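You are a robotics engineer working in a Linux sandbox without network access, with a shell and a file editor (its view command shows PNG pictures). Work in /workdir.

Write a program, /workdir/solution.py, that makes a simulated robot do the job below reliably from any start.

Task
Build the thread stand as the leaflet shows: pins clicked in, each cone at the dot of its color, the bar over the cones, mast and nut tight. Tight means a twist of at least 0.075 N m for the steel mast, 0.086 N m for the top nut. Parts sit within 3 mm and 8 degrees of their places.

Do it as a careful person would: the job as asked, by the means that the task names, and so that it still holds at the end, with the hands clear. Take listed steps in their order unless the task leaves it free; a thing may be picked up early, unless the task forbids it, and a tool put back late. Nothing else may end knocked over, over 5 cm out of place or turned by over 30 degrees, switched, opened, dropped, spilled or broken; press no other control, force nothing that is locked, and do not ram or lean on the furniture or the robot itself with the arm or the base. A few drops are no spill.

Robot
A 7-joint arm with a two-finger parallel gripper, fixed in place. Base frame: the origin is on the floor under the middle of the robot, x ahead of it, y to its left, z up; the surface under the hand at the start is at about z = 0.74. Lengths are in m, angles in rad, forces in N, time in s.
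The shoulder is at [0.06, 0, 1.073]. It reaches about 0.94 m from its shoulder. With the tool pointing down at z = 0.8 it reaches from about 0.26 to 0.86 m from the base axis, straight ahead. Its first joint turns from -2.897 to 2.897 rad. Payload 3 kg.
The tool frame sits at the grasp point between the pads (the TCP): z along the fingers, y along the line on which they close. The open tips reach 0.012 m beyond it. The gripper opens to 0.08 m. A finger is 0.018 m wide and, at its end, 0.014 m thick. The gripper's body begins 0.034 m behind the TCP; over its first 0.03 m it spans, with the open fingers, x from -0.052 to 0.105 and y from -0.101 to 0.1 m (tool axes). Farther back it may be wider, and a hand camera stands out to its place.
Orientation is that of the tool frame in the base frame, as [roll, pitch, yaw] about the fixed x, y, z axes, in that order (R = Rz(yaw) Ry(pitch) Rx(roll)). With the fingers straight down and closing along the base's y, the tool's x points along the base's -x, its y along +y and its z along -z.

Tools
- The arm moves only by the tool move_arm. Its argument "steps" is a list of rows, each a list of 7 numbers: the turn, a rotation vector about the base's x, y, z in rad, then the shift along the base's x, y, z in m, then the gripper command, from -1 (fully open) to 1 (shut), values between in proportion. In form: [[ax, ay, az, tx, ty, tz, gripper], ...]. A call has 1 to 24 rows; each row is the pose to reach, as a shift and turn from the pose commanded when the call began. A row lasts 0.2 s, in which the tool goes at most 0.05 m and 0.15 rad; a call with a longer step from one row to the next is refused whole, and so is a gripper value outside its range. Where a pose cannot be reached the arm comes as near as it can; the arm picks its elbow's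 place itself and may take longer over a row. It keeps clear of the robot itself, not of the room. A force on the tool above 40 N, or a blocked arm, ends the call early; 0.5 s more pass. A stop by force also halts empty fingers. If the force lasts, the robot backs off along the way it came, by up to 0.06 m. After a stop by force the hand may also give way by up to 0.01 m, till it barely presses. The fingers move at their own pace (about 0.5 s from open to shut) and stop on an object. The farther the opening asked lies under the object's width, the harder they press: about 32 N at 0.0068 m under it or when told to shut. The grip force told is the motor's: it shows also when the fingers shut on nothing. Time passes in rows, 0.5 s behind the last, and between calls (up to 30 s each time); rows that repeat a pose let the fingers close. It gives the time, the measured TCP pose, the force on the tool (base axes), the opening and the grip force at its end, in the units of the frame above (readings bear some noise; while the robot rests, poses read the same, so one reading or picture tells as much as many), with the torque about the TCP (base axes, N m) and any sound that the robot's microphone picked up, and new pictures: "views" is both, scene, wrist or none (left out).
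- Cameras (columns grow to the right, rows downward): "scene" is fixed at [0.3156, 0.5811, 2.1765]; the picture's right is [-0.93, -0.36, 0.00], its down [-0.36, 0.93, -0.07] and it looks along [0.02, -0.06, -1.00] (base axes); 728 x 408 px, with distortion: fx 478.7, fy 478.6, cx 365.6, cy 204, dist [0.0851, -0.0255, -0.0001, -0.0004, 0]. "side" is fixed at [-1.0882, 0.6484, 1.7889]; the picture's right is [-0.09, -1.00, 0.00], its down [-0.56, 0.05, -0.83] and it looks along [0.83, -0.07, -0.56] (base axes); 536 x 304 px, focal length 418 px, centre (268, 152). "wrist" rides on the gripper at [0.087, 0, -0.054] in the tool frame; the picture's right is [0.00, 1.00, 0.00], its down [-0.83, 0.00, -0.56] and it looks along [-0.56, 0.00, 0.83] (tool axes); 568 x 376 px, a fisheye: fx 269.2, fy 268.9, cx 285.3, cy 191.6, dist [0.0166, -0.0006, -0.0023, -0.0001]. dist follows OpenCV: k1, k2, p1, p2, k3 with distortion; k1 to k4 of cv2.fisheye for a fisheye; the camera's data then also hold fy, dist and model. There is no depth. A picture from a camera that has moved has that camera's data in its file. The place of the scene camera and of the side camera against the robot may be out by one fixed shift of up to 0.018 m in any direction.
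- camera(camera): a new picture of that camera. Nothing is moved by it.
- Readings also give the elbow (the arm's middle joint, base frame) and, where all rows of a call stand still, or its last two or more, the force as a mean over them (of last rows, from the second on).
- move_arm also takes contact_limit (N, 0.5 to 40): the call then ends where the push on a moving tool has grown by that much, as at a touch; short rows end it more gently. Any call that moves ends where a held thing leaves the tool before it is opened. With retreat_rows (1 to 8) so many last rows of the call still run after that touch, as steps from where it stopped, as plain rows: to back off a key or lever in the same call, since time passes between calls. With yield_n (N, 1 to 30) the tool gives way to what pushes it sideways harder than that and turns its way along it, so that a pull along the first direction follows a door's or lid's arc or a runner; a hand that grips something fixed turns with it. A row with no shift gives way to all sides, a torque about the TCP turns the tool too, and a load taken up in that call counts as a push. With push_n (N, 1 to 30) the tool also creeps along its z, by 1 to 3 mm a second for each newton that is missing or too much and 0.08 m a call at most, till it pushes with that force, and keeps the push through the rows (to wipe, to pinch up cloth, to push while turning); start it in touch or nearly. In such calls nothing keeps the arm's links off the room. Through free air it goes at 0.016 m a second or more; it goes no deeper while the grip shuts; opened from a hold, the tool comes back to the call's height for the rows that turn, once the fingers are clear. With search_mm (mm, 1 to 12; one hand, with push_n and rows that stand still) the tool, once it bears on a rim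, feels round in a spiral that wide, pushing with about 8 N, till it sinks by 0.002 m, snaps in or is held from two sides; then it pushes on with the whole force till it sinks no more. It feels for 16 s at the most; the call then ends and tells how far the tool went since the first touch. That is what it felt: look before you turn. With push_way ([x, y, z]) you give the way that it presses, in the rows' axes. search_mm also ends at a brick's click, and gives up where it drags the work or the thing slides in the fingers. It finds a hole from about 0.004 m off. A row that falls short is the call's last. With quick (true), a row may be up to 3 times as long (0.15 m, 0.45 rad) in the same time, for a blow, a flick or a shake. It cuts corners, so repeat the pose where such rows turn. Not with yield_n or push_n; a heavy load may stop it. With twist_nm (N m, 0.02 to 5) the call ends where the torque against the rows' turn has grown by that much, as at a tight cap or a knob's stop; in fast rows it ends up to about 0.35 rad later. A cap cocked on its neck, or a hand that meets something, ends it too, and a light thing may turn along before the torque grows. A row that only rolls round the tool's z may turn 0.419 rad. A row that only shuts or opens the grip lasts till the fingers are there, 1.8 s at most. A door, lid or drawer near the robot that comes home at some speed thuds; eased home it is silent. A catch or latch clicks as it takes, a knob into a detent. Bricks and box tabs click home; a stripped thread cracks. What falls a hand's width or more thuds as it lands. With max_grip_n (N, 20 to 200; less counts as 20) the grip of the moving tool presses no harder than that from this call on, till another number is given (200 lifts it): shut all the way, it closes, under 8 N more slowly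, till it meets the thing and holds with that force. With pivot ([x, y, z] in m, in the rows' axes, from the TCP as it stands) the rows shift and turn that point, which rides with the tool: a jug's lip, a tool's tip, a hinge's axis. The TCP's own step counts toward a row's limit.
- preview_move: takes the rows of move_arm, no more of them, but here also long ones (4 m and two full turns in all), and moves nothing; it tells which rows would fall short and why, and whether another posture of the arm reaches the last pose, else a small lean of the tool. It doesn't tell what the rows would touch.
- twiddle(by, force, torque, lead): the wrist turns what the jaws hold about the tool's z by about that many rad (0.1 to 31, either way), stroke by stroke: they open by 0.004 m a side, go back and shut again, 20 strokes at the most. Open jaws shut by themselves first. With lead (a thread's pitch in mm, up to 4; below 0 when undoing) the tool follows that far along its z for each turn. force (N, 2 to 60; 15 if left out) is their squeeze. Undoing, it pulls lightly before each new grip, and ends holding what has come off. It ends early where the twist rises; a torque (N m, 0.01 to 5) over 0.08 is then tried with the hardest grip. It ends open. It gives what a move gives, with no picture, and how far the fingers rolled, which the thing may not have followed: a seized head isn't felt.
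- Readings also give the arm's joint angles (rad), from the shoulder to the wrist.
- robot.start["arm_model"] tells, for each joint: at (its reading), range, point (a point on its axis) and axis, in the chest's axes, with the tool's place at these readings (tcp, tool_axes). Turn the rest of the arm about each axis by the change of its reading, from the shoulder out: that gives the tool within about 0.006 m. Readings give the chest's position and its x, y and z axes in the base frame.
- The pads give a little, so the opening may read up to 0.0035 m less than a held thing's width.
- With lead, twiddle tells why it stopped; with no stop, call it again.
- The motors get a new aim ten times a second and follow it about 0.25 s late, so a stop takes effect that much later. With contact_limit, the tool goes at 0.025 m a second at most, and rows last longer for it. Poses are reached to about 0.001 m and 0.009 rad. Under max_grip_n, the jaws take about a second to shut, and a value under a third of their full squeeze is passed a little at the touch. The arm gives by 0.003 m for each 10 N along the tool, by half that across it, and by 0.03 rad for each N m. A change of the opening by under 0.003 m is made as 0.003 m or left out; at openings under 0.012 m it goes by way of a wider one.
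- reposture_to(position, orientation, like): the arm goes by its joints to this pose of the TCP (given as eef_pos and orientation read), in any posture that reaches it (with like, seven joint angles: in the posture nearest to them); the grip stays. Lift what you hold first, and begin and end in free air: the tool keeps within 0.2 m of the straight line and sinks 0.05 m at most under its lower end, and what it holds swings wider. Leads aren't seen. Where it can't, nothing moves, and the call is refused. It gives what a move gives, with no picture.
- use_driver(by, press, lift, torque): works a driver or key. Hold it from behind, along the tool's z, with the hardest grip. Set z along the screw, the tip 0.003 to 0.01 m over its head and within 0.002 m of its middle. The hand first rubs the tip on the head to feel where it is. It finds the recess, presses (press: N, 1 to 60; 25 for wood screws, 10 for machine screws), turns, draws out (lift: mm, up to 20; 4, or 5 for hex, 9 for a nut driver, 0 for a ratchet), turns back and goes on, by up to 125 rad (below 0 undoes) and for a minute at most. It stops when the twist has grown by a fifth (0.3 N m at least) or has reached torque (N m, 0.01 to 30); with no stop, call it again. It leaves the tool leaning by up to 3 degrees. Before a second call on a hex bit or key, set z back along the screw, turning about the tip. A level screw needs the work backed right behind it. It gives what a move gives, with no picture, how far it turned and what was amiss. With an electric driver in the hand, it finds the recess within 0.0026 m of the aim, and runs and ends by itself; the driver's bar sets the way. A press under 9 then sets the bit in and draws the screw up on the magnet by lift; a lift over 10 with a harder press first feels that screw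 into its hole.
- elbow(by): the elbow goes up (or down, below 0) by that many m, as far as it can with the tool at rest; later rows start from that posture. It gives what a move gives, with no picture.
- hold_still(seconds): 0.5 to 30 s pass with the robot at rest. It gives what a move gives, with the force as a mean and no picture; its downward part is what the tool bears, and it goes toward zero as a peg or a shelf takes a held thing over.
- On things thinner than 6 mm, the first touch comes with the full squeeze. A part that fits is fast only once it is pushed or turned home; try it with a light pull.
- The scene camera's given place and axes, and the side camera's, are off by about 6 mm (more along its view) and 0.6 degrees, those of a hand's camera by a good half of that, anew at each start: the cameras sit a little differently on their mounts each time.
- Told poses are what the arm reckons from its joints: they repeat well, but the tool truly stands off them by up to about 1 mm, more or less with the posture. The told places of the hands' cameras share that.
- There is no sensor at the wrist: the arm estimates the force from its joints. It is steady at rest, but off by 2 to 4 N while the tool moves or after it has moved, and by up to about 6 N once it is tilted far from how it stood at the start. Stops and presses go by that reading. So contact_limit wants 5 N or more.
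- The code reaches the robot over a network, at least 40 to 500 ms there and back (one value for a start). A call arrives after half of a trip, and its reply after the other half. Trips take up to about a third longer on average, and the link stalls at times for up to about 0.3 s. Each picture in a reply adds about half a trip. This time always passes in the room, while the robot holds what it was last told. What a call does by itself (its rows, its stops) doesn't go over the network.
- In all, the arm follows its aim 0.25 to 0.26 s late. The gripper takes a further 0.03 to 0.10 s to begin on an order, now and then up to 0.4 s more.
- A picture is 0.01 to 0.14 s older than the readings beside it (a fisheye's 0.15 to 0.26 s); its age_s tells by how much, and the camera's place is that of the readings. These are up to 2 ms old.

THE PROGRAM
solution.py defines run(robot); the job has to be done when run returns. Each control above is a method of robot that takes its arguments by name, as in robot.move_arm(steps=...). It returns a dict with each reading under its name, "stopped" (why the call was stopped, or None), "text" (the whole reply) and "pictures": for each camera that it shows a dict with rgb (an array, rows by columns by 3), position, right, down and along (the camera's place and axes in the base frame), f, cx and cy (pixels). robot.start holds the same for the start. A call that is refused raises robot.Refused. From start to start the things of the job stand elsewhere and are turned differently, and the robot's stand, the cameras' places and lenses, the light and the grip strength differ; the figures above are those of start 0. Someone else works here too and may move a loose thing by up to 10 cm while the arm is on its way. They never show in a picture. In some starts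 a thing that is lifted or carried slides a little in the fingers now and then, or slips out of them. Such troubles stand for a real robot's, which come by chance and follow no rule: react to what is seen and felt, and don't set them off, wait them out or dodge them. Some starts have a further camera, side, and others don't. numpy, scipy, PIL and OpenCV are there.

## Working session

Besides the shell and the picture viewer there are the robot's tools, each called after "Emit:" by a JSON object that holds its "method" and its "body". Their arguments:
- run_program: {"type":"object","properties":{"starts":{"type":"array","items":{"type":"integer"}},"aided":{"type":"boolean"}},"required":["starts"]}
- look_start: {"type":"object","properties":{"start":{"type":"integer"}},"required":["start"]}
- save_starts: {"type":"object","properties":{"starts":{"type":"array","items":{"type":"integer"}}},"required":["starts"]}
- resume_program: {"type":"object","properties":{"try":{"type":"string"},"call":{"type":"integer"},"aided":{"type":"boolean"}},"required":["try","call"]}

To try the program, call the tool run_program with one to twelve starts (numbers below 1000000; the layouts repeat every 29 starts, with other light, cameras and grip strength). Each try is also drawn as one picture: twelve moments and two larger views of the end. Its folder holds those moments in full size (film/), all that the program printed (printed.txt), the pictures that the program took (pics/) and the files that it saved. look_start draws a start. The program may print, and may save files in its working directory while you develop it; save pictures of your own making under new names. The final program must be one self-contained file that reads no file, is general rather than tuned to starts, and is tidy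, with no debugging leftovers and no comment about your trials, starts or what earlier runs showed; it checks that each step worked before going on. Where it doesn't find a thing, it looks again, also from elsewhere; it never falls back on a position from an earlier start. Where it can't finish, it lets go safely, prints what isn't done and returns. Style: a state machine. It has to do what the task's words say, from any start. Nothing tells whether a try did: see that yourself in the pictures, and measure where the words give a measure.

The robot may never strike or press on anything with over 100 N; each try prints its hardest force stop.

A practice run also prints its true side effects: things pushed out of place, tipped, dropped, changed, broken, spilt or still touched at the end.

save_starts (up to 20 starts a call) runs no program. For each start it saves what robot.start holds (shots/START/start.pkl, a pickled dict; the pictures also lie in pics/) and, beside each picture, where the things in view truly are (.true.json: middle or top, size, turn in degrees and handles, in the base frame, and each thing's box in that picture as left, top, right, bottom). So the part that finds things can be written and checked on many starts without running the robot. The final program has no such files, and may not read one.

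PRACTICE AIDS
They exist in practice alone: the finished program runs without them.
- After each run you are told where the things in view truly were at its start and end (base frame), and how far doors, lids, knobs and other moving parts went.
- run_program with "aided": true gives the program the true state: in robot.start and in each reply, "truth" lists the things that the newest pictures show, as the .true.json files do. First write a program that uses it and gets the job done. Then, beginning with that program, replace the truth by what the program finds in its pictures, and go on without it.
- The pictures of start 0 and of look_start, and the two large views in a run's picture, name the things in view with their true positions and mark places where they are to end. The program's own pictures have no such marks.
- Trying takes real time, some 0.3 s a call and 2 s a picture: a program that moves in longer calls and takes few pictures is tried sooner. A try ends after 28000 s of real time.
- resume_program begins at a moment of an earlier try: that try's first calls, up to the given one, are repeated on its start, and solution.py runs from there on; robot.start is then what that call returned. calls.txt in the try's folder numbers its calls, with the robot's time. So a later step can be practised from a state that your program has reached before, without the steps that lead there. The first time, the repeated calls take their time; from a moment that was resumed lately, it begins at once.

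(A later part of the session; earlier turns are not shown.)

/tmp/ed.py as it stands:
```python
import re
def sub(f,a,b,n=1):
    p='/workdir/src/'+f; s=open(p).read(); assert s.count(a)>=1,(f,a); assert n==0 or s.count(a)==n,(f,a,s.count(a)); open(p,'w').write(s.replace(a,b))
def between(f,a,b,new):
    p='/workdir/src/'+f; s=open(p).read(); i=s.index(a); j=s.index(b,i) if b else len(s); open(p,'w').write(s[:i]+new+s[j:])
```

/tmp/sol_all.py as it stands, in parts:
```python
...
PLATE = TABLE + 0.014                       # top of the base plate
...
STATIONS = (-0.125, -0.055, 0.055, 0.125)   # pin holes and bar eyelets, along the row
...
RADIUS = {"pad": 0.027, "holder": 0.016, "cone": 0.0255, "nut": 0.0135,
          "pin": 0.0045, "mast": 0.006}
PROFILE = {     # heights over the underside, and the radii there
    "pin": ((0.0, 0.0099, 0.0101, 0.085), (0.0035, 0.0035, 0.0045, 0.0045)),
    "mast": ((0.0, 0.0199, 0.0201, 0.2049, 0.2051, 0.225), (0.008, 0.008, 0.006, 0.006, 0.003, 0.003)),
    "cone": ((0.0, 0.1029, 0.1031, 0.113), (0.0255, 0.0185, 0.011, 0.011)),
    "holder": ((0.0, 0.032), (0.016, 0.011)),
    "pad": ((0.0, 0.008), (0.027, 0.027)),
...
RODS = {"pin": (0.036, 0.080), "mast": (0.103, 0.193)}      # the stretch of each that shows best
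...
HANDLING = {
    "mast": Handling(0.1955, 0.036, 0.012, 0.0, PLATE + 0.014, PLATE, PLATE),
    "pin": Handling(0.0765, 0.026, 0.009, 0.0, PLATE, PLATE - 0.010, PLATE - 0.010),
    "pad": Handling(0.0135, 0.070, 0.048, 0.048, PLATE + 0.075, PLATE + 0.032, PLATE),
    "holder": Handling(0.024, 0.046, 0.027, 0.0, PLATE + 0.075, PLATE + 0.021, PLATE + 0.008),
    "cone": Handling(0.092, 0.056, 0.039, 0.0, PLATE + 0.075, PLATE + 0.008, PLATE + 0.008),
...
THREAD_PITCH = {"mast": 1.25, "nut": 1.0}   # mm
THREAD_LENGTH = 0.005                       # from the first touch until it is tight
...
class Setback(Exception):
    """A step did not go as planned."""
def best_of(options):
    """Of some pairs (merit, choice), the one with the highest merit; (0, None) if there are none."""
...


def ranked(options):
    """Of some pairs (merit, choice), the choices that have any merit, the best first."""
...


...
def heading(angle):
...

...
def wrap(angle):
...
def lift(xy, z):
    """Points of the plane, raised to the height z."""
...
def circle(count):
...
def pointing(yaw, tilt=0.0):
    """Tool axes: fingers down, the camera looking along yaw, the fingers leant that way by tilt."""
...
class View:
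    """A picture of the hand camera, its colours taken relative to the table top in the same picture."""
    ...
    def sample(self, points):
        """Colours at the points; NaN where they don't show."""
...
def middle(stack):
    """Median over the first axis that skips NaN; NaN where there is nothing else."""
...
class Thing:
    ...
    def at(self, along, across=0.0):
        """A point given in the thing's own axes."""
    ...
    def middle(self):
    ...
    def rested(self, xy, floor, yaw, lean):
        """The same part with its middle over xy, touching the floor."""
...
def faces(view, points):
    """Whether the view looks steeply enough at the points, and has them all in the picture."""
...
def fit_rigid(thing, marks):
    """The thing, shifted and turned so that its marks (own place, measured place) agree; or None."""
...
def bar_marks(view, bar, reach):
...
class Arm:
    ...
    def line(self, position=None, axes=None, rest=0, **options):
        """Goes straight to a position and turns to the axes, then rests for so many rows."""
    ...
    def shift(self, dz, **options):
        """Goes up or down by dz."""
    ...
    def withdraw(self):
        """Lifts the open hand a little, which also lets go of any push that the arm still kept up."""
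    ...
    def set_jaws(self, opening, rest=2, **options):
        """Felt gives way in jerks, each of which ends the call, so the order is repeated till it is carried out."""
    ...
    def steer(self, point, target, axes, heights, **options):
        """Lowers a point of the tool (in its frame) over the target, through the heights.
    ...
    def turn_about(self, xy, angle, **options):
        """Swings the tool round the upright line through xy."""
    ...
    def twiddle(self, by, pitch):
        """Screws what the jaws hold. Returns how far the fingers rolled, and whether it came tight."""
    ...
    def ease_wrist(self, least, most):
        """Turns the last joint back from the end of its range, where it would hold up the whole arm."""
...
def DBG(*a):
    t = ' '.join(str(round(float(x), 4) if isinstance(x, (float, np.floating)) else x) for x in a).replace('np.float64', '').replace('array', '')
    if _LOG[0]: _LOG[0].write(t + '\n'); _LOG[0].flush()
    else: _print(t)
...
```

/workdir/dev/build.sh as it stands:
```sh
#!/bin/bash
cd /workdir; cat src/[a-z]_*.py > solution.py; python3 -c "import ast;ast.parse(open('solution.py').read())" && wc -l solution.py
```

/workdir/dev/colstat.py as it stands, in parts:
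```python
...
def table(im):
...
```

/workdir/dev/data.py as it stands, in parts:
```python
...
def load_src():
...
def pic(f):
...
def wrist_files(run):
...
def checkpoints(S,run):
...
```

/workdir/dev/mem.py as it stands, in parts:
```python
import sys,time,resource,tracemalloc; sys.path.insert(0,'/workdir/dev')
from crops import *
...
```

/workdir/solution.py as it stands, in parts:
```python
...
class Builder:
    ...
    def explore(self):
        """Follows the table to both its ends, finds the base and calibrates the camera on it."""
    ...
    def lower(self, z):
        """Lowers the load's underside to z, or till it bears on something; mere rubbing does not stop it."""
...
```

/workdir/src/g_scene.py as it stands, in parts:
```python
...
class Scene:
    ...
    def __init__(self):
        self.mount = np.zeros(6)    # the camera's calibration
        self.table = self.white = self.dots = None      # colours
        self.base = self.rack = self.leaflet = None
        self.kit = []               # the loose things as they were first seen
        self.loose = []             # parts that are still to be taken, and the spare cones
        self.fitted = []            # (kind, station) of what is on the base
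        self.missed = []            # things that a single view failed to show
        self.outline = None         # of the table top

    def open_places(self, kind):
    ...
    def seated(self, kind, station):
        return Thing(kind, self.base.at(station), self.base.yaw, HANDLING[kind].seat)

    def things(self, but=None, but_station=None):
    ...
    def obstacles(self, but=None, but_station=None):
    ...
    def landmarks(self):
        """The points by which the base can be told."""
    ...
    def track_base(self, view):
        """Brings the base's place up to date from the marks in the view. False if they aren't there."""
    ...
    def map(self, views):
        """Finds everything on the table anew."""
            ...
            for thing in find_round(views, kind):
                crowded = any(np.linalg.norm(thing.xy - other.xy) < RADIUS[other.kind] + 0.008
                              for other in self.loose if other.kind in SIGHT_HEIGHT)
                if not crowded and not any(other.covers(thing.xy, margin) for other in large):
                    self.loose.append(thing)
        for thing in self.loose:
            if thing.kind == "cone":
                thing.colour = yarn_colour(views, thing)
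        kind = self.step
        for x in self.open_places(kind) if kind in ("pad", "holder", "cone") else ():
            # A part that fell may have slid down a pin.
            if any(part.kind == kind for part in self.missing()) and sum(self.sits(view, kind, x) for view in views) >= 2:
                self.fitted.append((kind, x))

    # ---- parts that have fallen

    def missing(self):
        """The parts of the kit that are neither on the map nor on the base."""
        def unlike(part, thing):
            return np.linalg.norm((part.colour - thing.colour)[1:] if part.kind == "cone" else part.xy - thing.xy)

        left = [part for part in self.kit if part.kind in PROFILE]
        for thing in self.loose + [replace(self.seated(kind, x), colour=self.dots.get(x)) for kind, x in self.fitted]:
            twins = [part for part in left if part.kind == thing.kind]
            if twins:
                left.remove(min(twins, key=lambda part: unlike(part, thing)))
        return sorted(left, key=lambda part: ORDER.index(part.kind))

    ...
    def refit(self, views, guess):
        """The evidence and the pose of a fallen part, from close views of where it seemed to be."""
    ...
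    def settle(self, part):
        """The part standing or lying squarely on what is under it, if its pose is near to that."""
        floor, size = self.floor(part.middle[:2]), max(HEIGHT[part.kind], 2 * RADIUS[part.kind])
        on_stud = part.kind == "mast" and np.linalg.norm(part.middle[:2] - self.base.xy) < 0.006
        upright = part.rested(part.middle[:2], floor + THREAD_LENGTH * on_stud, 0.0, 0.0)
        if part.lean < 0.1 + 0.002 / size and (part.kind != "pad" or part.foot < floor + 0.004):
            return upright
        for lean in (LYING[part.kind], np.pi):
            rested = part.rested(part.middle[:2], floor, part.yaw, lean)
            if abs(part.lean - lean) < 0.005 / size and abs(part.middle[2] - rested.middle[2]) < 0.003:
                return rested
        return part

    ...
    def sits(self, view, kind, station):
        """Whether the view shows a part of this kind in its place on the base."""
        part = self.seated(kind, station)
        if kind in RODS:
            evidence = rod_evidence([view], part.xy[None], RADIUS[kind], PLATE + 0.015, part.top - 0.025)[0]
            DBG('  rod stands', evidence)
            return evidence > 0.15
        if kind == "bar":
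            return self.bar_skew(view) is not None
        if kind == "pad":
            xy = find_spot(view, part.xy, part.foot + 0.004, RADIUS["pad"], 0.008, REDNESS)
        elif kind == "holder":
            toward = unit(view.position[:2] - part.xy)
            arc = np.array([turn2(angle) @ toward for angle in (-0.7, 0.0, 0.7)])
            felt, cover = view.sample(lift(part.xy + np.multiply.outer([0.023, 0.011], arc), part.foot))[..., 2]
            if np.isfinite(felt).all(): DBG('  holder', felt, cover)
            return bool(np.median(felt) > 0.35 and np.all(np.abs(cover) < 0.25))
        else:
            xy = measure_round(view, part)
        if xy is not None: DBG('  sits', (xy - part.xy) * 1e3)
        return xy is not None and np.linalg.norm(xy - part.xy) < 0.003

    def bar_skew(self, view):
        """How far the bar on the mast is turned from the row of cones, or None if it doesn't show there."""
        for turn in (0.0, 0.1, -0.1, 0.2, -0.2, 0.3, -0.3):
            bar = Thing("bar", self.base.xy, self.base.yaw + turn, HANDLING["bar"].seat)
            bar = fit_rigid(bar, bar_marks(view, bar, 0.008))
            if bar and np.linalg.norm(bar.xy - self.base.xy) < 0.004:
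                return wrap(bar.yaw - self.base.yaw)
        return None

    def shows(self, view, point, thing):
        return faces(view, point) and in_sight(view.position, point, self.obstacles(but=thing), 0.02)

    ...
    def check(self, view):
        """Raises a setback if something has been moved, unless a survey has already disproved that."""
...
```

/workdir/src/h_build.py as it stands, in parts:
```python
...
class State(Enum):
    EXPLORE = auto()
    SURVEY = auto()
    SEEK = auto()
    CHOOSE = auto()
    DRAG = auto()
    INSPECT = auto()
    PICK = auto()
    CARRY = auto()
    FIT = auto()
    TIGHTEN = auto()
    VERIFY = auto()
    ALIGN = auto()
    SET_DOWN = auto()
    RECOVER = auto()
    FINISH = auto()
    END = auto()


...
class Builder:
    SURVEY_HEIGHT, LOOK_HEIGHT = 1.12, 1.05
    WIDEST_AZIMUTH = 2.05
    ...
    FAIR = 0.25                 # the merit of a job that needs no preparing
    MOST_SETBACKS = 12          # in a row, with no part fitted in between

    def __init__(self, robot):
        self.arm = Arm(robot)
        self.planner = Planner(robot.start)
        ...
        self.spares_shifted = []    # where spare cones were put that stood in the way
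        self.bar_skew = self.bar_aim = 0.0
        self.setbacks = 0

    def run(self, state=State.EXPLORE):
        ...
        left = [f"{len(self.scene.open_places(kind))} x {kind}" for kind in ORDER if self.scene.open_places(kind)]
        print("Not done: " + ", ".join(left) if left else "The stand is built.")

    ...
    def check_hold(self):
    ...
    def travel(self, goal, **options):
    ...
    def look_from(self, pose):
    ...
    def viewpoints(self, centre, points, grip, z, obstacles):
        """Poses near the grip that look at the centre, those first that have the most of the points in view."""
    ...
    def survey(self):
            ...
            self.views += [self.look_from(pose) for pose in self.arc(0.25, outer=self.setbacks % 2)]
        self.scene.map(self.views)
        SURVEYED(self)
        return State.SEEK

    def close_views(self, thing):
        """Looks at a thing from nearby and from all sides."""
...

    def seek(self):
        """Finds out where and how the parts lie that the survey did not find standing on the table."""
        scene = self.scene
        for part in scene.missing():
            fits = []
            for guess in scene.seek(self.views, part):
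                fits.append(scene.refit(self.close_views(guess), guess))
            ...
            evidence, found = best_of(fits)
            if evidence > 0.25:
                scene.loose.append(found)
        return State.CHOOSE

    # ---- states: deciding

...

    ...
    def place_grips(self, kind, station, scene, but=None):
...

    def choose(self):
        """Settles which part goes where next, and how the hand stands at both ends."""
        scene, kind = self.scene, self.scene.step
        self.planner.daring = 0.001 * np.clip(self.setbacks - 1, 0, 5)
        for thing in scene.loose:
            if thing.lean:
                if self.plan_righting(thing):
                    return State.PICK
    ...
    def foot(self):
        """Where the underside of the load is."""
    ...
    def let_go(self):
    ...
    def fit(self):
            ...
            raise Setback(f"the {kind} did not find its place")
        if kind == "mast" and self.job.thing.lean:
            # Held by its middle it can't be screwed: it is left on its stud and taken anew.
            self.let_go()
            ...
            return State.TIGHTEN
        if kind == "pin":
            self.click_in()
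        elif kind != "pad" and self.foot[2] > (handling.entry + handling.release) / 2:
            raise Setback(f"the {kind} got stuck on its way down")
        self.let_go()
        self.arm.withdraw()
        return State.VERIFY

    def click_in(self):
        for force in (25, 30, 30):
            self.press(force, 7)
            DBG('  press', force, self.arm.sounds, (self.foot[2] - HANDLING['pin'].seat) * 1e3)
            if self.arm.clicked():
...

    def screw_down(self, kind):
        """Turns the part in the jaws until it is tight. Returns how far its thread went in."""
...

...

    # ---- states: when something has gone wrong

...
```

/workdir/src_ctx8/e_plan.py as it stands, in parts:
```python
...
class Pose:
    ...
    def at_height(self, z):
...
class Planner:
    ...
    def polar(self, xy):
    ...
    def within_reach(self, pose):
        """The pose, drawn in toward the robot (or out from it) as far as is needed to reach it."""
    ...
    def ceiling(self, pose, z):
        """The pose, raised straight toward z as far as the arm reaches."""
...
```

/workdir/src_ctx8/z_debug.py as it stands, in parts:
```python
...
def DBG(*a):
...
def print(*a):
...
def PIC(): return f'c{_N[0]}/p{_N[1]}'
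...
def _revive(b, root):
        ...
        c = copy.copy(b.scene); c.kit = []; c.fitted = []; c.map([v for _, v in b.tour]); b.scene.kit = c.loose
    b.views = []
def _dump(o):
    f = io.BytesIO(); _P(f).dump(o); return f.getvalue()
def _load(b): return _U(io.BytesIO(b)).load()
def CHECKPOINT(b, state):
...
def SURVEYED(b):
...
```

View /workdir/v/a.png

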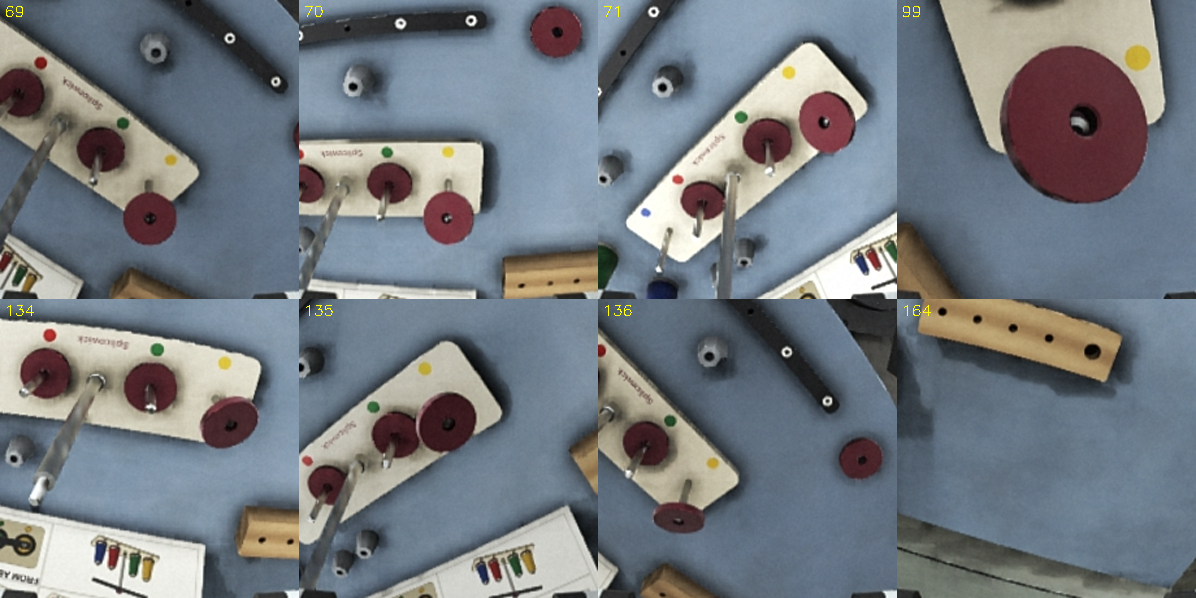

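```bash
cd /workdir && cp -r src src_ctx9a && cat > /tmp/e20.py <<'E'
import sys; sys.path.insert(0,'/workdir/dev')
from ed import *
g='g_scene.py'; h='h_build.py'
sub(g,'''        self.missed = []  ''','''        self.slack = None           # the kind of part that sits on its thread, and is not tight yet
        self.skew = 0.0             # of the bar on the mast, from the row of cones
        self.missed = []  ''')
sub(g,'''        return Thing(kind, self.base.at(station), self.base.yaw, HANDLING[kind].seat)
''','''        return Thing(kind, self.base.at(station), self.base.yaw + self.skew * (kind == "bar"), HANDLING[kind].seat)

    def put_on_base(self, kind, station):
        self.fitted.append((kind, station))
        self.slack = kind if kind in THREAD_PITCH else None
''')
between(g,'''        kind = self.step
        for x in self.open_places(kind) if kind in ("pad"''','''    # ---- parts that have fallen''','''
    def take_stock(self, views):
        """Finds the missing parts that have come to sit in their places after all, and how the bar is turned."""
        kind = self.step
        for x in self.open_places(kind) if kind and kind not in RODS else ():
            is_missing = any(part.kind == kind for part in self.missing())
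            if is_missing and sum(self.sits(view, kind, x) for view in views) >= (1 if kind == "bar" else 2):
                self.put_on_base(kind, x)
        for view in views if not self.open_places("bar") else ():
            if self.track_bar(view):
                break

    def caught_pad(self, views):
        """The station at which a pad hangs on the tip of the pin, or None."""
        for x in self.open_places("pad") if self.step == "pad" else ():
            ring = lift(self.base.at(x) + 0.015 * circle(12), HANDLING["pad"].entry)
            shares = [np.mean(view.sample(ring)[:, 2] > 0.35) for view in views if faces(view, ring)]
            DBG('  caught', x, np.round(shares, 1))
            if len(shares) >= 3 and np.percentile(shares, 30) > 0.7:
                return x
        return None

''')
sub(g,'left = [part for part in self.kit if part.kind in PROFILE]','left = list(self.kit)')
sub(g,'''        on_stud = part.kind == "mast" and np.linalg.norm(part.middle[:2] - self.base.xy) < 0.006
        upright = part.rested(part.middle[:2], floor + THREAD_LENGTH * on_stud, 0.0, 0.0)
''','')
sub(g,'''            return upright
''','''            return part.rested(part.middle[:2], floor, 0.0, 0.0)
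''')
sub(g,'return self.bar_skew(view) is not None','return self.track_bar(view)')
between(g,'    def bar_skew(','    def shows(','''    def track_bar(self, view):
        """Brings the turn of the bar on the mast up to date. False if it doesn't show there."""
        for turn in sorted(np.arange(-1.5, 1.55, 0.1), key=abs):
            bar = Thing("bar", self.base.xy, self.base.yaw + self.skew + turn, HANDLING["bar"].seat)
            bar = fit_rigid(bar, bar_marks(view, bar, 0.008))
            if bar and np.linalg.norm(bar.xy - self.base.xy) < 0.004:
                self.skew = wrap(2 * (bar.yaw - self.base.yaw)) / 2
                return True
        return False

''')
sub(h,'''    TIGHTEN = auto()
''','''    PUSH_DOWN = auto()
    TIGHTEN = auto()
''')
sub(h,'''        self.bar_skew = self.bar_aim = 0.0
''','''        self.thread_due = 0.0       # how far a thread has to go in at least, before it can be tight
        self.bar_aim = 0.0          # the skew that makes up for the nut dragging the bar along
        self.alignments = 0
''')
sub(h,'''        self.scene.map(self.views)
        SURVEYED(self)
        return State.SEEK
''','''        self.scene.map(self.views)
        self.scene.take_stock(self.views)
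        SURVEYED(self)
        return State.SEEK if self.scene.caught_pad(self.views) is None else State.PUSH_DOWN
''')
sub(h,'''        for part in scene.missing():
            fits = []
''','''        for part in (part for part in scene.missing() if part.kind in PROFILE):
            fits = []
''')
sub(h,'''            if evidence > 0.25:
                scene.loose.append(found)
''','''            if evidence <= 0.25:
                continue
            if found.kind == "mast" and not found.lean and np.linalg.norm(found.xy - scene.base.xy) < 0.006:
                scene.put_on_base("mast", 0.0)
            else:
                scene.loose.append(found)
''')
sub(h,'''        for thing in scene.loose:
            if thing.lean:
                if self.plan_righting''','''        if self.bar_is_askew() and self.alignments < self.MOST_ALIGNMENTS:
            return State.ALIGN
        if scene.slack:
            return State.TIGHTEN
        for thing in scene.loose:
            if thing.lean:
                if self.plan_righting''')
sub(h,'''    def choose(self):
''','''    def bar_is_askew(self):
        scene = self.scene
        if scene.step is None and not scene.slack:
            return abs(scene.skew) > np.radians(6)
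        return not scene.open_places("bar") and abs(scene.skew - self.bar_aim) > np.radians(2.5)

    def choose(self):
''')
sub(h,'''with no part fitted in between
''','''with no part fitted in between
    MOST_ALIGNMENTS = 9
''')
sub(h,'''        print("Not done: "''','''        left += [f"tightening the {self.scene.slack}"] * bool(self.scene.slack)
        left += ["turning the bar over the cones"] * bool(self.bar_is_askew())
        print("Not done: "''')
between(h,'''        if kind == "mast" and self.job.thing.lean:
            # Held''','''    def click_in''','''        if kind == "pin":
            self.click_in()
        elif kind in THREAD_PITCH:
            self.start_thread()
        elif kind != "pad" and self.foot[2] > (handling.entry + handling.release) / 2:
            raise Setback(f"the {kind} got stuck on its way down")
        self.let_go()
        self.scene.put_on_base(kind, self.job.station)
        self.arm.withdraw()
        return State.TIGHTEN if self.scene.slack else State.VERIFY

''')
between(h,'    def screw_down(','    # ---- states: when something','''    def start_thread(self):
        """Gives the part a quarter turn, unless it is a mast that was picked up lying and is held by its middle."""
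        self.thread_due = THREAD_LENGTH / 2
        if not self.job.thing.lean:
            self.arm.turn_about(self.foot[:2], -np.pi / 2, push_n=5, push_way=[0, 0, -1])
            self.check_hold()
            DBG('  quarter', (self.foot[2] - HANDLING[self.load.kind].seat) * 1e3, self.arm.reply['stopped'])

    def push_down(self):
        """Pushes a pad that is caught on the tip of its pin down, with a fingertip on either side of the pin."""
        station, tip = self.scene.caught_pad(self.views), HANDLING["pad"].entry
        poses = ranked((merit / (0.1 + abs(pose.tilt)), pose) for merit, pose in self.place_grips("pad", station, self.scene))
        if not poses:
            raise Setback("the hand has no room to push the pad down")
        self.arm.opening = 0.018
        self.travel(self.planner.within_reach(poses[0].at_height(tip + 0.05)))
        self.arm.steer(np.zeros(3), poses[0].position[:2], poses[0].axes, [tip + 0.04, tip + 0.034], contact_limit=7)
        for _ in range(3):
            stopped = self.arm.shift(tip - 0.005 - self.arm.position[2], step=0.003, contact_limit=8)
            DBG('  push down', (self.arm.position[2] - tip) * 1e3, self.arm.reply['ft_force'], stopped)
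            if not stopped:
                break
        self.setbacks += 1
        return State.RECOVER

    def reach_round(self, kind, xy, yaw, z):
        """Brings the open hand down round the mast or a part that is on it."""
        self.arm.opening = HANDLING[kind].opening
        self.travel(self.planner.within_reach(Pose(lift(xy, self.scene.seated("nut", 0.0).top + 0.04), yaw)))
        if self.arm.steer(np.zeros(3), xy, pointing(yaw), z + np.array([0.03, 0.02, 0.008, 0.0]), contact_limit=7):
            raise Setback(f"the fingers did not get round the {kind}")

    def draw_off(self, kind):
        """Takes the open hand up from a screwed part and turns the wrist back to the middle of its range."""
        self.arm.set_jaws(HANDLING[kind].opening)
        clear = self.planner.ceiling(self.arm.pose, self.scene.seated(kind, 0.0).top + 0.035)
        self.arm.line(clear.position, step=0.015)
        self.arm.turn_about(self.arm.aim[:2], self.arm.joints[6] + 0.4)

    def tighten(self):
        """Screws the part down until it is tight. The hand sags as it turns, so it is aimed anew now and then."""
        arm, scene, kind = self.arm, self.scene, self.scene.slack
        xy, z = scene.base.xy, HANDLING[kind].seat + HANDLING[kind].hold_at + 0.0015
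        if np.linalg.norm(arm.position - lift(xy, z)) > 0.035 or abs(arm.pose.tilt) > 0.4:
            self.reach_round(kind, xy, self.planner.polar(xy)[1], z)
        for _ in range(10):
            arm.ease_wrist(*self.planner.roll_range)
            arm.steer(np.zeros(3), xy, pointing(arm.pose.yaw), [z] * 3)
            rolled, tight = arm.twiddle(8, THREAD_PITCH[kind])
            DBG('  twiddle', (arm.position - lift(xy, z)) * 1e3, rolled, arm.joints[6], arm.reply.get('heard'), arm.reply['stopped'])
            self.thread_due -= rolled / (2 * np.pi) * THREAD_PITCH[kind] / 1000
            if tight:
                break
        self.draw_off(kind)
        if not tight or self.thread_due > 0:
            scene.fitted.pop()
            scene.slack = None
            raise Setback(f"the {kind} jammed before it was down" if tight else f"the {kind} did not come tight")
        scene.slack = None
        return State.VERIFY

    def look_at_fitted(self, kind, station):
        """A view that shows the part in its place, if need be from another side; None if there is none."""
        scene, part = self.scene, self.scene.seated(kind, station)
        if kind in ("bar", "nut"):
            centre, z = lift(part.xy, 0.90), 1.12
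            points = [lift(scene.seated("bar", 0.0).at(x), part.top) for x in STATIONS]
        else:
            centre, z = lift(part.xy, PLATE), self.LOOK_HEIGHT
            points = list(lift(part.xy + 1.3 * RADIUS[kind] * circle(6), part.top if kind != "mast" else 0.85))
        grip = Pose(self.arm.position, self.arm.pose.yaw)
        poses = self.viewpoints(centre, 2 * points + scene.landmarks(), grip, z, scene.obstacles(but_station=station))
        for pose in poses[:7:3]:
            view = self.look_from(pose)
            scene.track_base(view)
            if scene.sits(view, kind, station) and (kind != "nut" or scene.track_bar(view)):
                return view
        return None

    def verify(self):
        """Looks whether the part last fitted sits where it should."""
        kind, station = self.scene.fitted[-1]
        view = self.look_at_fitted(kind, station)
        if not view:
            self.scene.fitted.pop()
            raise Setback(f"the {kind} does not show in its place")
        DBG('  done', PIC(), self.arm.reply['time_s'], 'skew %.1f' % np.degrees(self.scene.skew) if self.scene.skew else '')
        self.setbacks = 0
        self.scene.check(view)
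        return State.CHOOSE

    def align(self):
        """Turns the bar over the cones; or first eases the nut, if that is tight."""
        arm, scene = self.arm, self.scene
        nut, bar = scene.seated("nut", 0.0), scene.seated("bar", 0.0)
        azimuth = self.planner.polar(nut.xy)[1]
        self.alignments += 1
        if scene.step is None and not scene.slack:
            self.bar_aim = np.clip((self.bar_aim - scene.skew) / 2, -0.06, 0.06)
            self.reach_round("nut", nut.xy, azimuth, nut.foot + HANDLING["nut"].hold_at)
            arm.set_jaws(0.0)
            scene.slack = "nut"
            arm.turn_about(nut.xy, 1.5)
            DBG('  eased', arm.reply['stopped'], arm.reply['moment'])
            self.draw_off("nut")
        else:
            turn = self.bar_aim - scene.skew
            yaw = azimuth + 0.8 - turn / 2
            yaw += wrap(2 * (bar.yaw - yaw)) / 2
            self.reach_round("bar", bar.xy - 0.032 * heading(yaw), yaw, bar.foot + HANDLING["bar"].hold_at - 0.002)
            arm.set_jaws(0.0, max_grip_n=20)
            arm.turn_about(bar.xy, turn)
            arm.line(rest=2)
            DBG('  turned', arm.reply['stopped'], arm.reply['ft_force'], arm.reply['moment'], arm.width)
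            arm.set_jaws(HANDLING["bar"].opening, max_grip_n=200)
            arm.shift(0.04, step=0.015)
            scene.skew = self.bar_aim
        if not self.look_at_fitted("bar", 0.0):
            raise Setback("the bar does not show on the mast")
        DBG('  aligned', PIC(), 'skew %.1f' % np.degrees(scene.skew))
        return State.CHOOSE

''')
sub('z_debug.py','''    b.views = []
''','''    b.views = []
    for o, d in ((b, dict(thread_due=0.0, alignments=0)), (b.scene, dict(slack=None, skew=0.0))):
        for k, v in d.items(): o.__dict__.setdefault(k, v)
''')
E
python3 /tmp/e20.py && dev/build.sh; sed -n 136,345p src/e_plan.py | sed -n 1,184p
```

```text
2617 solution.py
        return cylinder_gap(own, np.zeros(3), UP * HEIGHT[self.kind], RADIUS[self.kind])


@dataclass
class Posture:
    wrist: np.ndarray
    forearm: np.ndarray     # its axis
    outward: np.ndarray     # from the wrist to the hand's axis
    stretch: float          # from the shoulder to the wrist
    twist: float            # of the forearm
    bend: float             # between the forearm and the hand
    roll: float             # of the last joint


def in_sight(camera, point, obstacles, margin=0.008):
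    """Whether nothing stands between the camera and the point."""
    higher = obstacles[obstacles[:, 2] > point[2] + 0.005]
    return bool(np.all(cylinder_gap(higher[:, :3], point, camera, margin) > higher[:, 3]))


def would_see(pose, point, obstacles, load=None):
    """Whether the hand camera would have the point in plain view from the pose."""
    own = (point - pose.position) @ pose.axes
    x, y, z = CAMERA_AXES @ (own - CAMERA_AT)
    camera = pose.position + pose.axes @ CAMERA_AT
    return (abs(x) < 0.75 * z and -0.62 * z < y < 0.15 * z
            and np.linalg.norm((point - camera)[:2]) < camera[2] - point[2]
            and not (load and load.gap(np.linspace(CAMERA_AT, own, 40)).min() < 0.006)
            and in_sight(camera, point, obstacles))


class Planner:
    """Knows the arm's shape, and finds poses and ways that keep it clear of the things."""

    UPPER_ARM, FOREARM, FOREARM_BEND = 0.3266, 0.3928, 0.212
    WRIST_OFFSET, HAND_LENGTH, FULL_STRETCH = 0.088, 0.207, 0.714
    CARRY_ABOVE = TABLE + HEIGHT["cone"] + 0.015
    TILTS = np.radians([-45, -40, -35, -30, -25, -20, -16, -12, -8, -4, 0, 4, 8, 12, 16, 20, 26])
    YAWS = np.radians(np.arange(0, 360, 10))

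    def __init__(self, start):
        model = start["arm_model"]
        self.shoulder = np.array(start["chest position"]) + np.array(model["point"][1]) @ np.array(start["chest axes"])
        self.roll_range = model["range"][6]
        self.daring = 0.0           # how much of its margin the hand gives up, where there is no other way

    def polar(self, xy):
        x, y = xy[:2] - self.shoulder[:2]
        return np.hypot(x, y), np.arctan2(y, x)

    def cartesian(self, radius, azimuth, z):
        return lift(self.shoulder[:2] + radius * heading(azimuth), z)

    def roll(self, angle):
        """The angle as the last joint would read it."""
        centre = np.mean(self.roll_range)
        return centre + wrap(angle - centre)

    def posture(self, pose):
        """How the arm stands at the pose with its elbow up, or None if that is out of reach."""
        x, y, z = pose.axes.T
        forearm = unit(lift(heading(self.polar(pose.position)[1]), -0.3))
        for _ in range(5):
            outward = unit(forearm - z * (forearm @ z))
            wrist = pose.position - self.HAND_LENGTH * z - self.WRIST_OFFSET * outward
            stretch = np.linalg.norm(wrist - self.shoulder)
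            line = (wrist - self.shoulder) / stretch
            cosine = (stretch ** 2 + self.FOREARM ** 2 - self.UPPER_ARM ** 2) / (2 * stretch * self.FOREARM)
            bend = np.arccos(np.clip(cosine, -1, 1)) + self.FOREARM_BEND
            forearm = line * np.cos(bend) - unit(UP - line * line[2]) * np.sin(bend)
        twist, bend = np.arccos(np.clip([unit(np.cross(forearm, z)) @ unit(np.cross(UP, line)), forearm @ z], -1, 1))
        if not 0.24 < stretch < self.FULL_STRETCH or twist > 1.9 or bend < 0.24:
            return None
        roll = self.roll(np.arctan2(outward @ y, -outward @ x))
        return Posture(wrist, forearm, outward, stretch, twist, bend, roll)

    def suits(self, pose, spare_roll=0.0):
        """Whether the pose is in reach, with the wrist's joints well inside their ranges."""
        posture, (least, most) = self.posture(pose), self.roll_range
        return (bool(posture) and posture.twist < 1.6 and posture.bend > 0.34
                and least + 0.3 < posture.roll < most - 0.4 - spare_roll)

    def clearance(self, pose, obstacles, opening, load=None, floor=TABLE):
        """The least gap between the robot (with its load) and the obstacles; -1 if out of reach."""
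        posture = self.posture(pose)
        if posture is None:
            return -1.0
        wrist, forearm, outward = posture.wrist, posture.forearm, posture.outward
        axes, boxes = pose.axes, hand_boxes(opening)
        tool, left = axes[:, 2], unit(np.cross(forearm, axes[:, 2]))
        lowest = pose.position[2] + boxes[:5].mean(2) @ axes[2] - np.ptp(boxes[:5], axis=2) / 2 @ np.abs(axes[2])
        gaps = [0.05, lowest.min() - floor]
        column = np.c_[np.tile(self.shoulder[:2], (8, 1)), np.linspace(TABLE, 1.2, 8), np.full(8, 0.14)]
        near = np.r_[obstacles[np.linalg.norm(obstacles[:, :3] - pose.position, axis=1) < 0.27], column]
        own = (near[:, :3] - pose.position) @ axes
        gaps.append((box_gap(own, boxes) - near[:, 3]).min())
        if load:
            gaps.append((load.gap(own) - near[:, 3]).min())
        tall = obstacles[obstacles[:, 2] > min(wrist[2], pose.position[2] + 0.12) - 0.11]
        if len(tall):
            lobe = axes @ np.array([-0.04, -0.04, 0.0])
            links = [(pose.position - 0.10 * tool, pose.position - 0.29 * tool, 0.045),
                     (pose.position - 0.10 * tool + lobe, pose.position - 0.14 * tool + lobe, 0.032),
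                     (wrist, wrist + self.WRIST_OFFSET * outward, 0.054),
                     (wrist - 0.065 * left, wrist + 0.14 * left, 0.062),
                     (wrist + 0.085 * left, wrist - 0.2 * forearm + 0.04 * left, 0.055),
                     (wrist - 0.08 * forearm, wrist - 0.40 * forearm, 0.070)]
            gaps += [(cylinder_gap(tall[:, :3], *link) - tall[:, 3]).min() for link in links]
        return min(gaps)

    def sweep(self, start, goal):
        """Closely spaced poses from start to goal, on an arc round the robot."""
        def numbers(pose):
            (radius, azimuth), posture = self.polar(pose.position), self.posture(pose)
            roll = posture.roll if posture else self.roll(azimuth - pose.yaw)
            return np.array([radius, azimuth, pose.position[2], roll + wrap(azimuth - pose.yaw - roll), pose.tilt])

        a, b = numbers(start), numbers(goal)
        change = np.abs(b - a)
        length = np.linalg.norm(change[:3] * [1, max(a[0], b[0]), 1])
        turn = np.hypot(abs((b - a)[1] - (b - a)[3]), change[4])
        count = max(1, int(np.ceil(max(length / 0.015, turn / 0.06))))
        return [Pose(self.cartesian(*row[:3]), row[1] - row[3], row[4]) for row in np.linspace(a, b, count + 1)[1:]]

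    def within_reach(self, pose):
        """The pose, drawn in toward the robot (or out from it) as far as is needed to reach it."""
        radius, azimuth = self.polar(pose.position)
        for shift in np.arange(0, 0.3, 0.01) * np.sign(0.5 - radius):
            moved = replace(pose, position=self.cartesian(radius + shift, azimuth, pose.position[2]))
            if self.posture(moved):
                return moved
        return None

    def ceiling(self, pose, z):
        """The pose, raised straight toward z as far as the arm reaches."""
        heights = [*np.arange(pose.position[2], z, 0.01), z]
        return pose.at_height(max([pose.position[2]] + [h for h in heights if self.posture(pose.at_height(h))]))

    def route(self, start, goal, obstacles, opening, load=None):
        """Legs from start to goal: straight up, across at the lowest safe height, straight down."""
        def climb(pose, z, inside):
            radius, azimuth = self.polar(pose.position)
            return [self.ceiling(pose, z),
                    self.within_reach(replace(pose, position=self.cartesian(min(radius, inside), azimuth, z)))]

        hang = np.linalg.norm(load.foot) if load else 0.015
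        lowest = max(start.position[2], goal.position[2], self.CARRY_ABOVE + hang)
        options = sorted(itertools.product(np.arange(0, 0.3, 0.03), (1.0, 0.62, 0.52, 0.42)),
                         key=lambda option: option[0] + 0.15 * (1 - option[1]))
        for rise, inside in options:
            corners = [*climb(start, lowest + rise, inside), *climb(goal, lowest + rise, inside)[::-1]]
            if any(corner is None for corner in corners):
                continue
            ends = [self.clearance(corner, obstacles, opening, load) for corner in (corners[0], corners[3])]
            legs = [self.sweep(a, b) for a, b in zip([start] + corners, corners + [goal])]
            needed = (min(0.018, ends[0] - 0.002), 0.018, min(0.018, ends[1] - 0.002))
            if all(self.clearance(pose, obstacles, opening, load) > max(least, 0.003)
                   for leg, least in zip(legs[1:4], needed) for pose in leg[::-2]):
                return legs
        raise Setback("no free way for the arm")

    def viewpoint(self, point, grip, z, slant, aside, obstacles, opening, load=None):
        """A free pose at height z or above, turned like the grip, whose camera faces the point; or None."""
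        for tilt in (grip.tilt, 0.0):
            axes = pointing(grip.yaw, tilt)
            camera = axes @ CAMERA_AT
            back = (z + camera[2] - point[2]) * np.tan(slant + tilt)
            xy = point[:2] - back * heading(grip.yaw) - camera[:2] + aside * axes[:2, 1]
            for height in np.arange(z, z + 0.2, 0.02):
                pose = self.within_reach(Pose(lift(xy, height), grip.yaw, tilt))
                if pose and self.clearance(pose, obstacles, opening, load) > 0.012:
                    return pose
        return None

    def merit(self, pose, obstacles, opening, headroom, spare_roll=0.0, load=None, floor=TABLE):
        """From 0 to 1: how freely the hand stands at the pose and can rise from it."""
        if not self.suits(pose, spare_roll) or not self.posture(pose.at_height(pose.position[2] + headroom)):
            return 0.0
        gap, posture = self.clearance(pose, obstacles, opening, load, floor) + self.daring, self.posture(pose)
        comfort = (1 - 0.03 * abs(posture.roll + 0.4) - 0.3 * ramp(posture.stretch, 0.68, 0.71)
                   - 0.15 * ramp(posture.bend, 0.45, 0.34))
        return comfort * np.tanh(gap / 0.012) if gap > 0.002 else 0.0

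    def grips(self, point, yaws, obstacles, opening, headroom, spare_roll=0.0, insets=(0.0,), floor=TABLE):
```

```bash
cd /workdir && cat > dev/stock.py <<'E'
from data import *
import time
S=load_src(); out=[]
S.DBG=lambda *a: out.append(a)
for run in sys.argv[1:]:
  for r in sorted(glob.glob(f'/workdir/runs/{run}*')):
    r=r.split('/')[-1]; F=wrist_files(r); C=checkpoints(S,r)
    for (n0,s0,b0,p0),(n,name,b,p) in zip(C,C[1:]):
        if name!='SEEK' or b.scene.step not in ('pad','nut','bar',None): continue
        b.scene.skew=0.0; b.scene.slack=None
        V=[S.View(pic(F[i]),b.scene.mount,b.scene.table,0.08) for i in range(p0+1,p+1)]
        out.clear(); k=len(b.scene.fitted); t=time.time(); b.scene.take_stock(V); c=b.scene.caught_pad(V)
        print(r,n,'added',b.scene.fitted[k:],'skew %.1f'%np.degrees(b.scene.skew),'caught',c,[(len(o[2]),round(np.percentile(o[2],30),1)) for o in out if 'caught' in o[0]],'%.1fs'%(time.time()-t))
E
cd dev && python3 stock.py 039 040 2>&1 | sed 's/np.float64//g'
```

```text
039_start10 286 added [] skew 0.0 caught None [(11, (0.0))] 0.0s
039_start13 316 added [] skew 0.0 caught None [(12, (0.0)), (10, (0.0)), (10, (0.0))] 0.0s
039_start14 283 added [] skew 0.0 caught None [(10, (0.0)), (9, (0.0)), (8, (0.0)), (8, (0.0))] 0.0s
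039_start14 350 added [] skew 0.0 caught None [(10, (0.0)), (9, (0.0)), (9, (0.0)), (8, (0.0))] 0.0s
039_start16 243 added [] skew 0.0 caught None [(12, (0.0)), (8, (0.0)), (12, (0.0))] 0.0s
039_start16 332 added [] skew 0.0 caught None [(11, (0.0))] 0.0s
039_start16 383 added [] skew 0.0 caught None [(12, (0.0))] 0.0s
039_start16 454 added [] skew 0.0 caught None [(15, (0.0))] 0.0s
039_start16 517 added [] skew 0.0 caught None [(16, (0.0))] 0.0s
039_start16 590 added [] skew 0.0 caught None [(17, (0.0))] 0.0s
039_start16 657 added [] skew 0.0 caught None [(15, (0.0))] 0.0s
039_start16 726 added [] skew 0.0 caught None [(15, (0.0))] 0.0s
039_start16 797 added [] skew 0.0 caught None [(16, (0.0))] 0.0s
039_start16 855 added [] skew 0.0 caught None [(16, (0.0))] 0.0s
039_start16 919 added [] skew 0.0 caught None [(16, (0.0))] 0.0s
039_start21 245 added [] skew 0.0 caught None [(9, (0.0)), (11, (0.0)), (8, (0.0))] 0.0s
040_start26 263 added [] skew 0.0 caught -0.125 [(10, (1.0))] 0.0s
040_start26 313 added [] skew 0.0 caught None [(10, (0.0)), (10, (0.0))] 0.0s
040_start26 389 added [] skew 0.0 caught -0.125 [(11, (1.0))] 0.0s
040_start26 446 added [] skew 0.0 caught -0.125 [(18, (1.0))] 0.0s
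040_start26 505 added [] skew 0.0 caught -0.125 [(10, (0.7))] 0.0s
040_start26 567 added [] skew 0.0 caught None [(17, (0.3)), (16, (0.0))] 0.0s
040_start26 629 added [] skew 0.0 caught None [(10, (0.0))] 0.0s
040_start30 277 added [] skew 0.0 caught None [(8, (0.0)), (8, (0.0))] 0.0s
040_start32 299 added [] skew 0.0 caught 0.125 [(9, (1.0))] 0.0s
040_start32 357 added [] skew 0.0 caught 0.125 [(17, (1.0))] 0.0s
040_start33 210 added [] skew 0.0 caught None [(10, (0.0)), (8, (0.0)), (8, (0.0))] 0.0s
040_start36 245 added [] skew 0.0 caught None [(10, (0.0)), (10, (0.0))] 0.0s
040_start36 530 added [] skew 0.0 caught None [] 0.0s
040_start37 291 added [] skew 0.0 caught None [(10, (0.0))] 0.0s
040_start37 367 added [] skew 0.0 caught None [(14, (0.0))] 0.0s
040_start37 689 added [] skew -33.5 caught None [] 1.7s
040_start37 715 added [] skew -33.6 caught None [] 1.6s
040_start37 751 added [('nut', 0.0)] skew -33.5 caught None [] 1.6s
040_start37 787 added [] skew -33.5 caught None [] 1.9s
040_start37 824 added [('nut', 0.0)] skew -33.5 caught None [] 1.7s
040_start37 863 added [] skew -33.6 caught None [] 1.9s
040_start37 899 added [('nut', 0.0)] skew -33.5 caught None [] 1.7s
040_start37 936 added [] skew -33.6 caught None [] 1.8s
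040_start37 976 added [('nut', 0.0)] skew -32.8 caught None [] 1.8s
040_start37 1012 added [] skew -32.6 caught None [] 1.8s
040_start37 1055 added [('nut', 0.0)] skew -29.6 caught None [] 1.3s
040_start37 1097 added [] skew -28.2 caught None [] 1.6s
040_start41 204 added [] skew 0.0 caught None [(10, (0.0)), (10, (0.0)), (9, (0.0)), (8, (0.0))] 0.0s
040_start47 299 added [] skew 0.0 caught None [(11, (0.0))] 0.0s
040_start64 253 added [] skew 0.0 caught None [(11, (0.0))] 0.0s
040_start64 318 added [] skew 0.0 caught None [(14, (0.0))] 0.0s
040_start64 598 added [] skew 0.2 caught None [] 2.7s
```

```bash
cd /workdir && cat > /tmp/e21.py <<'E'
import sys; sys.path.insert(0,'/workdir/dev')
from ed import *
g='g_scene.py'; h='h_build.py'
between(g,'    def take_stock(','    def caught_pad','''    def take_stock(self, views):
        """Finds the missing parts that have slid down a pin after all, and how a bar on the mast is turned."""
        kind = self.step
        for x in self.open_places(kind) if kind in ("pad", "holder", "cone") else ():
            is_missing = any(part.kind == kind for part in self.missing())
            if is_missing and sum(self.sits(view, kind, x) for view in views) >= 2:
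                self.put_on_base(kind, x)
        for view in views if not self.open_places("bar") else ():
            if self.track_bar(view):
                break

''')
sub(g,"            DBG('  caught', x, np.round(shares, 1))\n","")
sub(g,"np.percentile(shares, 30) > 0.7","np.percentile(shares, 30) > 0.6")
between(h,'    def seek(self):','    # ---- states: deciding','''    def locate(self, part):
        """The missing part as close views show it lying, or None."""
        fits = []
        for guess in self.scene.seek(self.views, part):
            fits.append(self.scene.refit(self.close_views(guess), guess))
            DBG('  close', PIC())
            if fits[-1][0] > 0.35:
                break
        evidence, found = best_of(fits)
        return found if evidence > 0.25 else None

    def seek(self):
        """Finds out where and how the parts lie that the survey did not find standing on the table."""
        scene = self.scene
        for part in scene.missing():
            if part.kind in ("bar", "nut") and part.kind == scene.step and self.look_at_fitted(part.kind, 0.0):
                scene.put_on_base(part.kind, 0.0)
            elif part.kind in PROFILE and (found := self.locate(part)):
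                if found.kind == "mast" and not found.lean and np.linalg.norm(found.xy - scene.base.xy) < 0.006:
                    scene.put_on_base("mast", 0.0)
                else:
                    scene.loose.append(found)
        return State.CHOOSE

''')
E
python3 /tmp/e21.py; python3 --version; python3 dev/resume.py 040_start37 670 SURVEY
```

```text
Python 3.13.15
2621 solution.py
resume at call 666 SURVEY
```

Emit:
{"method": "resume_program", "body": {"try": "040_start37", "call": 666}}

```text
start 37: the program ran to its end; ended at 2798 s after 206 calls; force stops 0; side effects: none; picture: runs/042_start37/film.png
truly, at the start (base frame, m): thread stand base middle [0.601, 0.396, 0.754], turned 131.0 degrees; felt pad middle [0.211, 0.404, 0.744], turned 121.0 degrees; cone holder middle [0.289, 0.374, 0.756], turned -20.0 degrees; yellow thread cone middle [0.717, 0.067, 0.796], turned 174.0 degrees; felt pad middle [0.29, 0.479, 0.744], turned -116.0 degrees; cone holder middle [0.474, 0.27, 0.756], turned -28.0 degrees; green thread cone middle [0.632, 0.197, 0.796], turned 106.0 degrees; felt pad middle [0.505, 0.678, 0.744], turned -178.0 degrees; cone holder middle [0.502, 0.34, 0.756], turned -163.0 degrees; red thread cone middle [0.555, 0.063, 0.796], turned -56.0 degrees; felt pad middle [0.394, 0.701, 0.744], turned -142.0 degrees; cone holder middle [0.388, 0.371, 0.756], turned 158.0 degrees; blue thread cone middle [0.771, 0.189, 0.796], turned 22.0 degrees; thread guide bar middle [0.392, 0.187, 0.745], turned -44.0 degrees; spool pin middle [0.414, 0.531, 0.788], turned -43.0 degrees; spool pin middle [0.384, 0.56, 0.788], turned -43.0 degrees
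truly, at the end (base frame, m): thread stand base middle [0.601, 0.396, 0.754], turned 131.0 degrees; felt pad middle [0.684, 0.303, 0.758], turned -56.0 degrees; cone holder middle [0.637, 0.356, 0.778], turned -160.0 degrees; yellow thread cone middle [0.684, 0.304, 0.818], turned 136.0 degrees; felt pad middle [0.518, 0.49, 0.758], turned 136.0 degrees; cone holder middle [0.565, 0.438, 0.778], turned 123.0 degrees; green thread cone middle [0.636, 0.357, 0.818], turned 57.0 degrees; felt pad middle [0.638, 0.355, 0.758], turned -126.0 degrees; cone holder middle [0.519, 0.491, 0.778], turned -98.0 degrees; red thread cone middle [0.565, 0.439, 0.818], turned -24.0 degrees; felt pad middle [0.565, 0.438, 0.758], turned 172.0 degrees; cone holder middle [0.684, 0.303, 0.778], turned -9.0 degrees; blue thread cone middle [0.519, 0.49, 0.818], turned 34.0 degrees; thread guide bar middle [0.601, 0.397, 0.964], turned -82.0 degrees; spool pin middle [0.637, 0.355, 0.787], turned -103.0 degrees; spool pin middle [0.519, 0.49, 0.786], turned -42.0 degrees
Not done: turning the bar over the cones
```

```bash
cd /workdir && r=$(ls -d runs/* | tail -1); echo $r; cut -c1-200 $r/debug.txt | head -60; ls $r/pics | grep -c wrist.png
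```

```text
runs/042_start37
survey c689/p21 base(0.601,0.398,132) rack(0.349,0.593,136) leaf(0.735,0.435,312) cone(0.821,0.114) cone(0.679,-0.027)
  base 4 [-0.09 -0.08 -0.03]
  sits [-1.17 -2.4 ]
  turned None [-5.2, -0.8, 1.9] [-0.06, -0.17, 0.26] 0.0174
  base 4 [-0.09 -0.05  0.02]
  aligned c703/p23 skew 0.6
  twiddle [-0.33 -1.28 -0.5 ] 0.646 -0.358 None the twist at the wrist rose to the torque asked for
  base 3 [ 1.18  0.24 -0.08]
  sits [-0.77 -0.56]
  done c717/p24 2411.6 skew -33.9
  eased None [-0.16, 0.03, 0.08]
  base 3 [-0.53  0.37 -0.06]
  aligned c729/p25 skew 51.4
  turned None [1.0, -3.5, 1.9] [-0.08, 0.19, -0.02] 0.0174
  base 4 [-0.3  -0.64  0.02]
  aligned c741/p26 skew 5.3
  twiddle [ 0.51 -0.49 -1.3 ] 0.803 0.024 None the twist at the wrist rose to the torque asked for
  base 2 [[0.2, 0.6], [0.3, 0.7]]
  sits [-0.79 -0.47]
  done c755/p27 2508.3 skew -37.3
  eased None [-0.17, -0.09, 0.04]
  base 3 [-0.03 -0.23 -0.02]
  aligned c767/p28 skew 48.8
  turned None [1.1, -4.1, 2.7] [-0.13, 0.03, -0.1] 0.0174
  base 4 [ 0.14 -0.48  0.01]
  aligned c779/p29 skew 4.2
  twiddle [0.52 0.76 0.3 ] 0.559 -0.225 None the twist at the wrist rose to the torque asked for
  base 3 [0.63 0.74 0.14]
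  sits [-0.9  -0.63]
  done c793/p30 2602.6 skew -35.0
  eased None [0.23, 0.01, -0.01]
  base 3 [-0.41 -0.35 -0.02]
  aligned c805/p31 skew 51.2
  turned None [0.0, -2.7, 1.7] [-0.05, 0.07, -0.1] 0.0177
  base 4 [-0.19 -0.21 -0.02]
  aligned c817/p32 skew 1.3
  twiddle [-0.6  -0.64 -0.2 ] 0.646 -0.29 None the twist at the wrist rose to the torque asked for
  base 2 [[1.3, 1.0], [0.2, 0.9]]
  sits [-0.84 -0.56]
  done c831/p33 2697.5 skew -36.9
  eased None [-0.08, -0.17, 0.02]
  base 3 [-0.77 -0.45 -0.05]
  aligned c843/p34 skew 49.5
  turned None [2.4, -3.2, 0.9] [0.11, 0.16, -0.08] 0.0174
  base 4 [ 0.04 -0.57  0.05]
  aligned c855/p35 skew 3.7
  twiddle [-0.1  -0.01 -0.2 ] 0.559 -0.199 None the twist at the wrist rose to the torque asked for
  base 2 [[1.2, 0.7], [0.3, 1.0]]
  sits [-1.18  0.09]
  done c869/p36 2792.4 skew -33.5
>>> c872/p36 Not done: turning the bar over the cones
36
```

```bash
cd /workdir; for r in runs/039_* runs/040_*; do echo -n "$(basename $r | cut -c10-):$(awk '/^==/{f=0} /== mast 0.0/{f=1} f&&/twiddle/{s+=$3} END{print s}' $r/debug.txt) "; done; echo
rm -rf /tmp/slot*; cat > /tmp/x2.py <<'E'

import os
def EXPERIMENT(b):
    global TIGHT
    for i in range(9):
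        try: os.mkdir('/tmp/slot%d' % i); break
        except FileExistsError: pass
    tm, tn = [(0.2, 0.13), (0.25, 0.13), (0.3, 0.15), (0.45, 0.15)][i % 4]
    DBG('torques', i, tm, tn)
    b.explore(); b.plan_ahead = lambda: False
    def until(done, state=State.CHOOSE):
        for _ in range(30):
            try: state = getattr(b, state.name.lower())()
            except Setback as e: DBG('>>>', e); state = State.RECOVER
            if state is State.CHOOSE and done(): return
    TIGHT = tm
    until(lambda: b.scene.step == 'pin' and not b.scene.slack)
    b.scene.fitted += [(k, x) for k in ('pin', 'pad', 'holder', 'cone') for x in STATIONS]
    TIGHT = tn
    until(lambda: b.scene.step is None and not b.scene.slack)
    for _ in range(2):
        b.align(); b.bar_aim = 0.2; b.align(); b.bar_aim = 0.0; b.align(); b.tighten(); b.verify()
E
dev/build.sh; cat /tmp/x2.py >> solution.py
```

```text
10:23.684 13:24.086 14:24.016 15:24.452 16:23.545 20:23.666 21:23.771 22:23.649 23: 24:23.719 26:23.3 30:23.283 32:23.317 33:23.666 36:23.021 37:24.278 41:23.283 47:23.667 48: 64:23.317 
2621 solution.py
```

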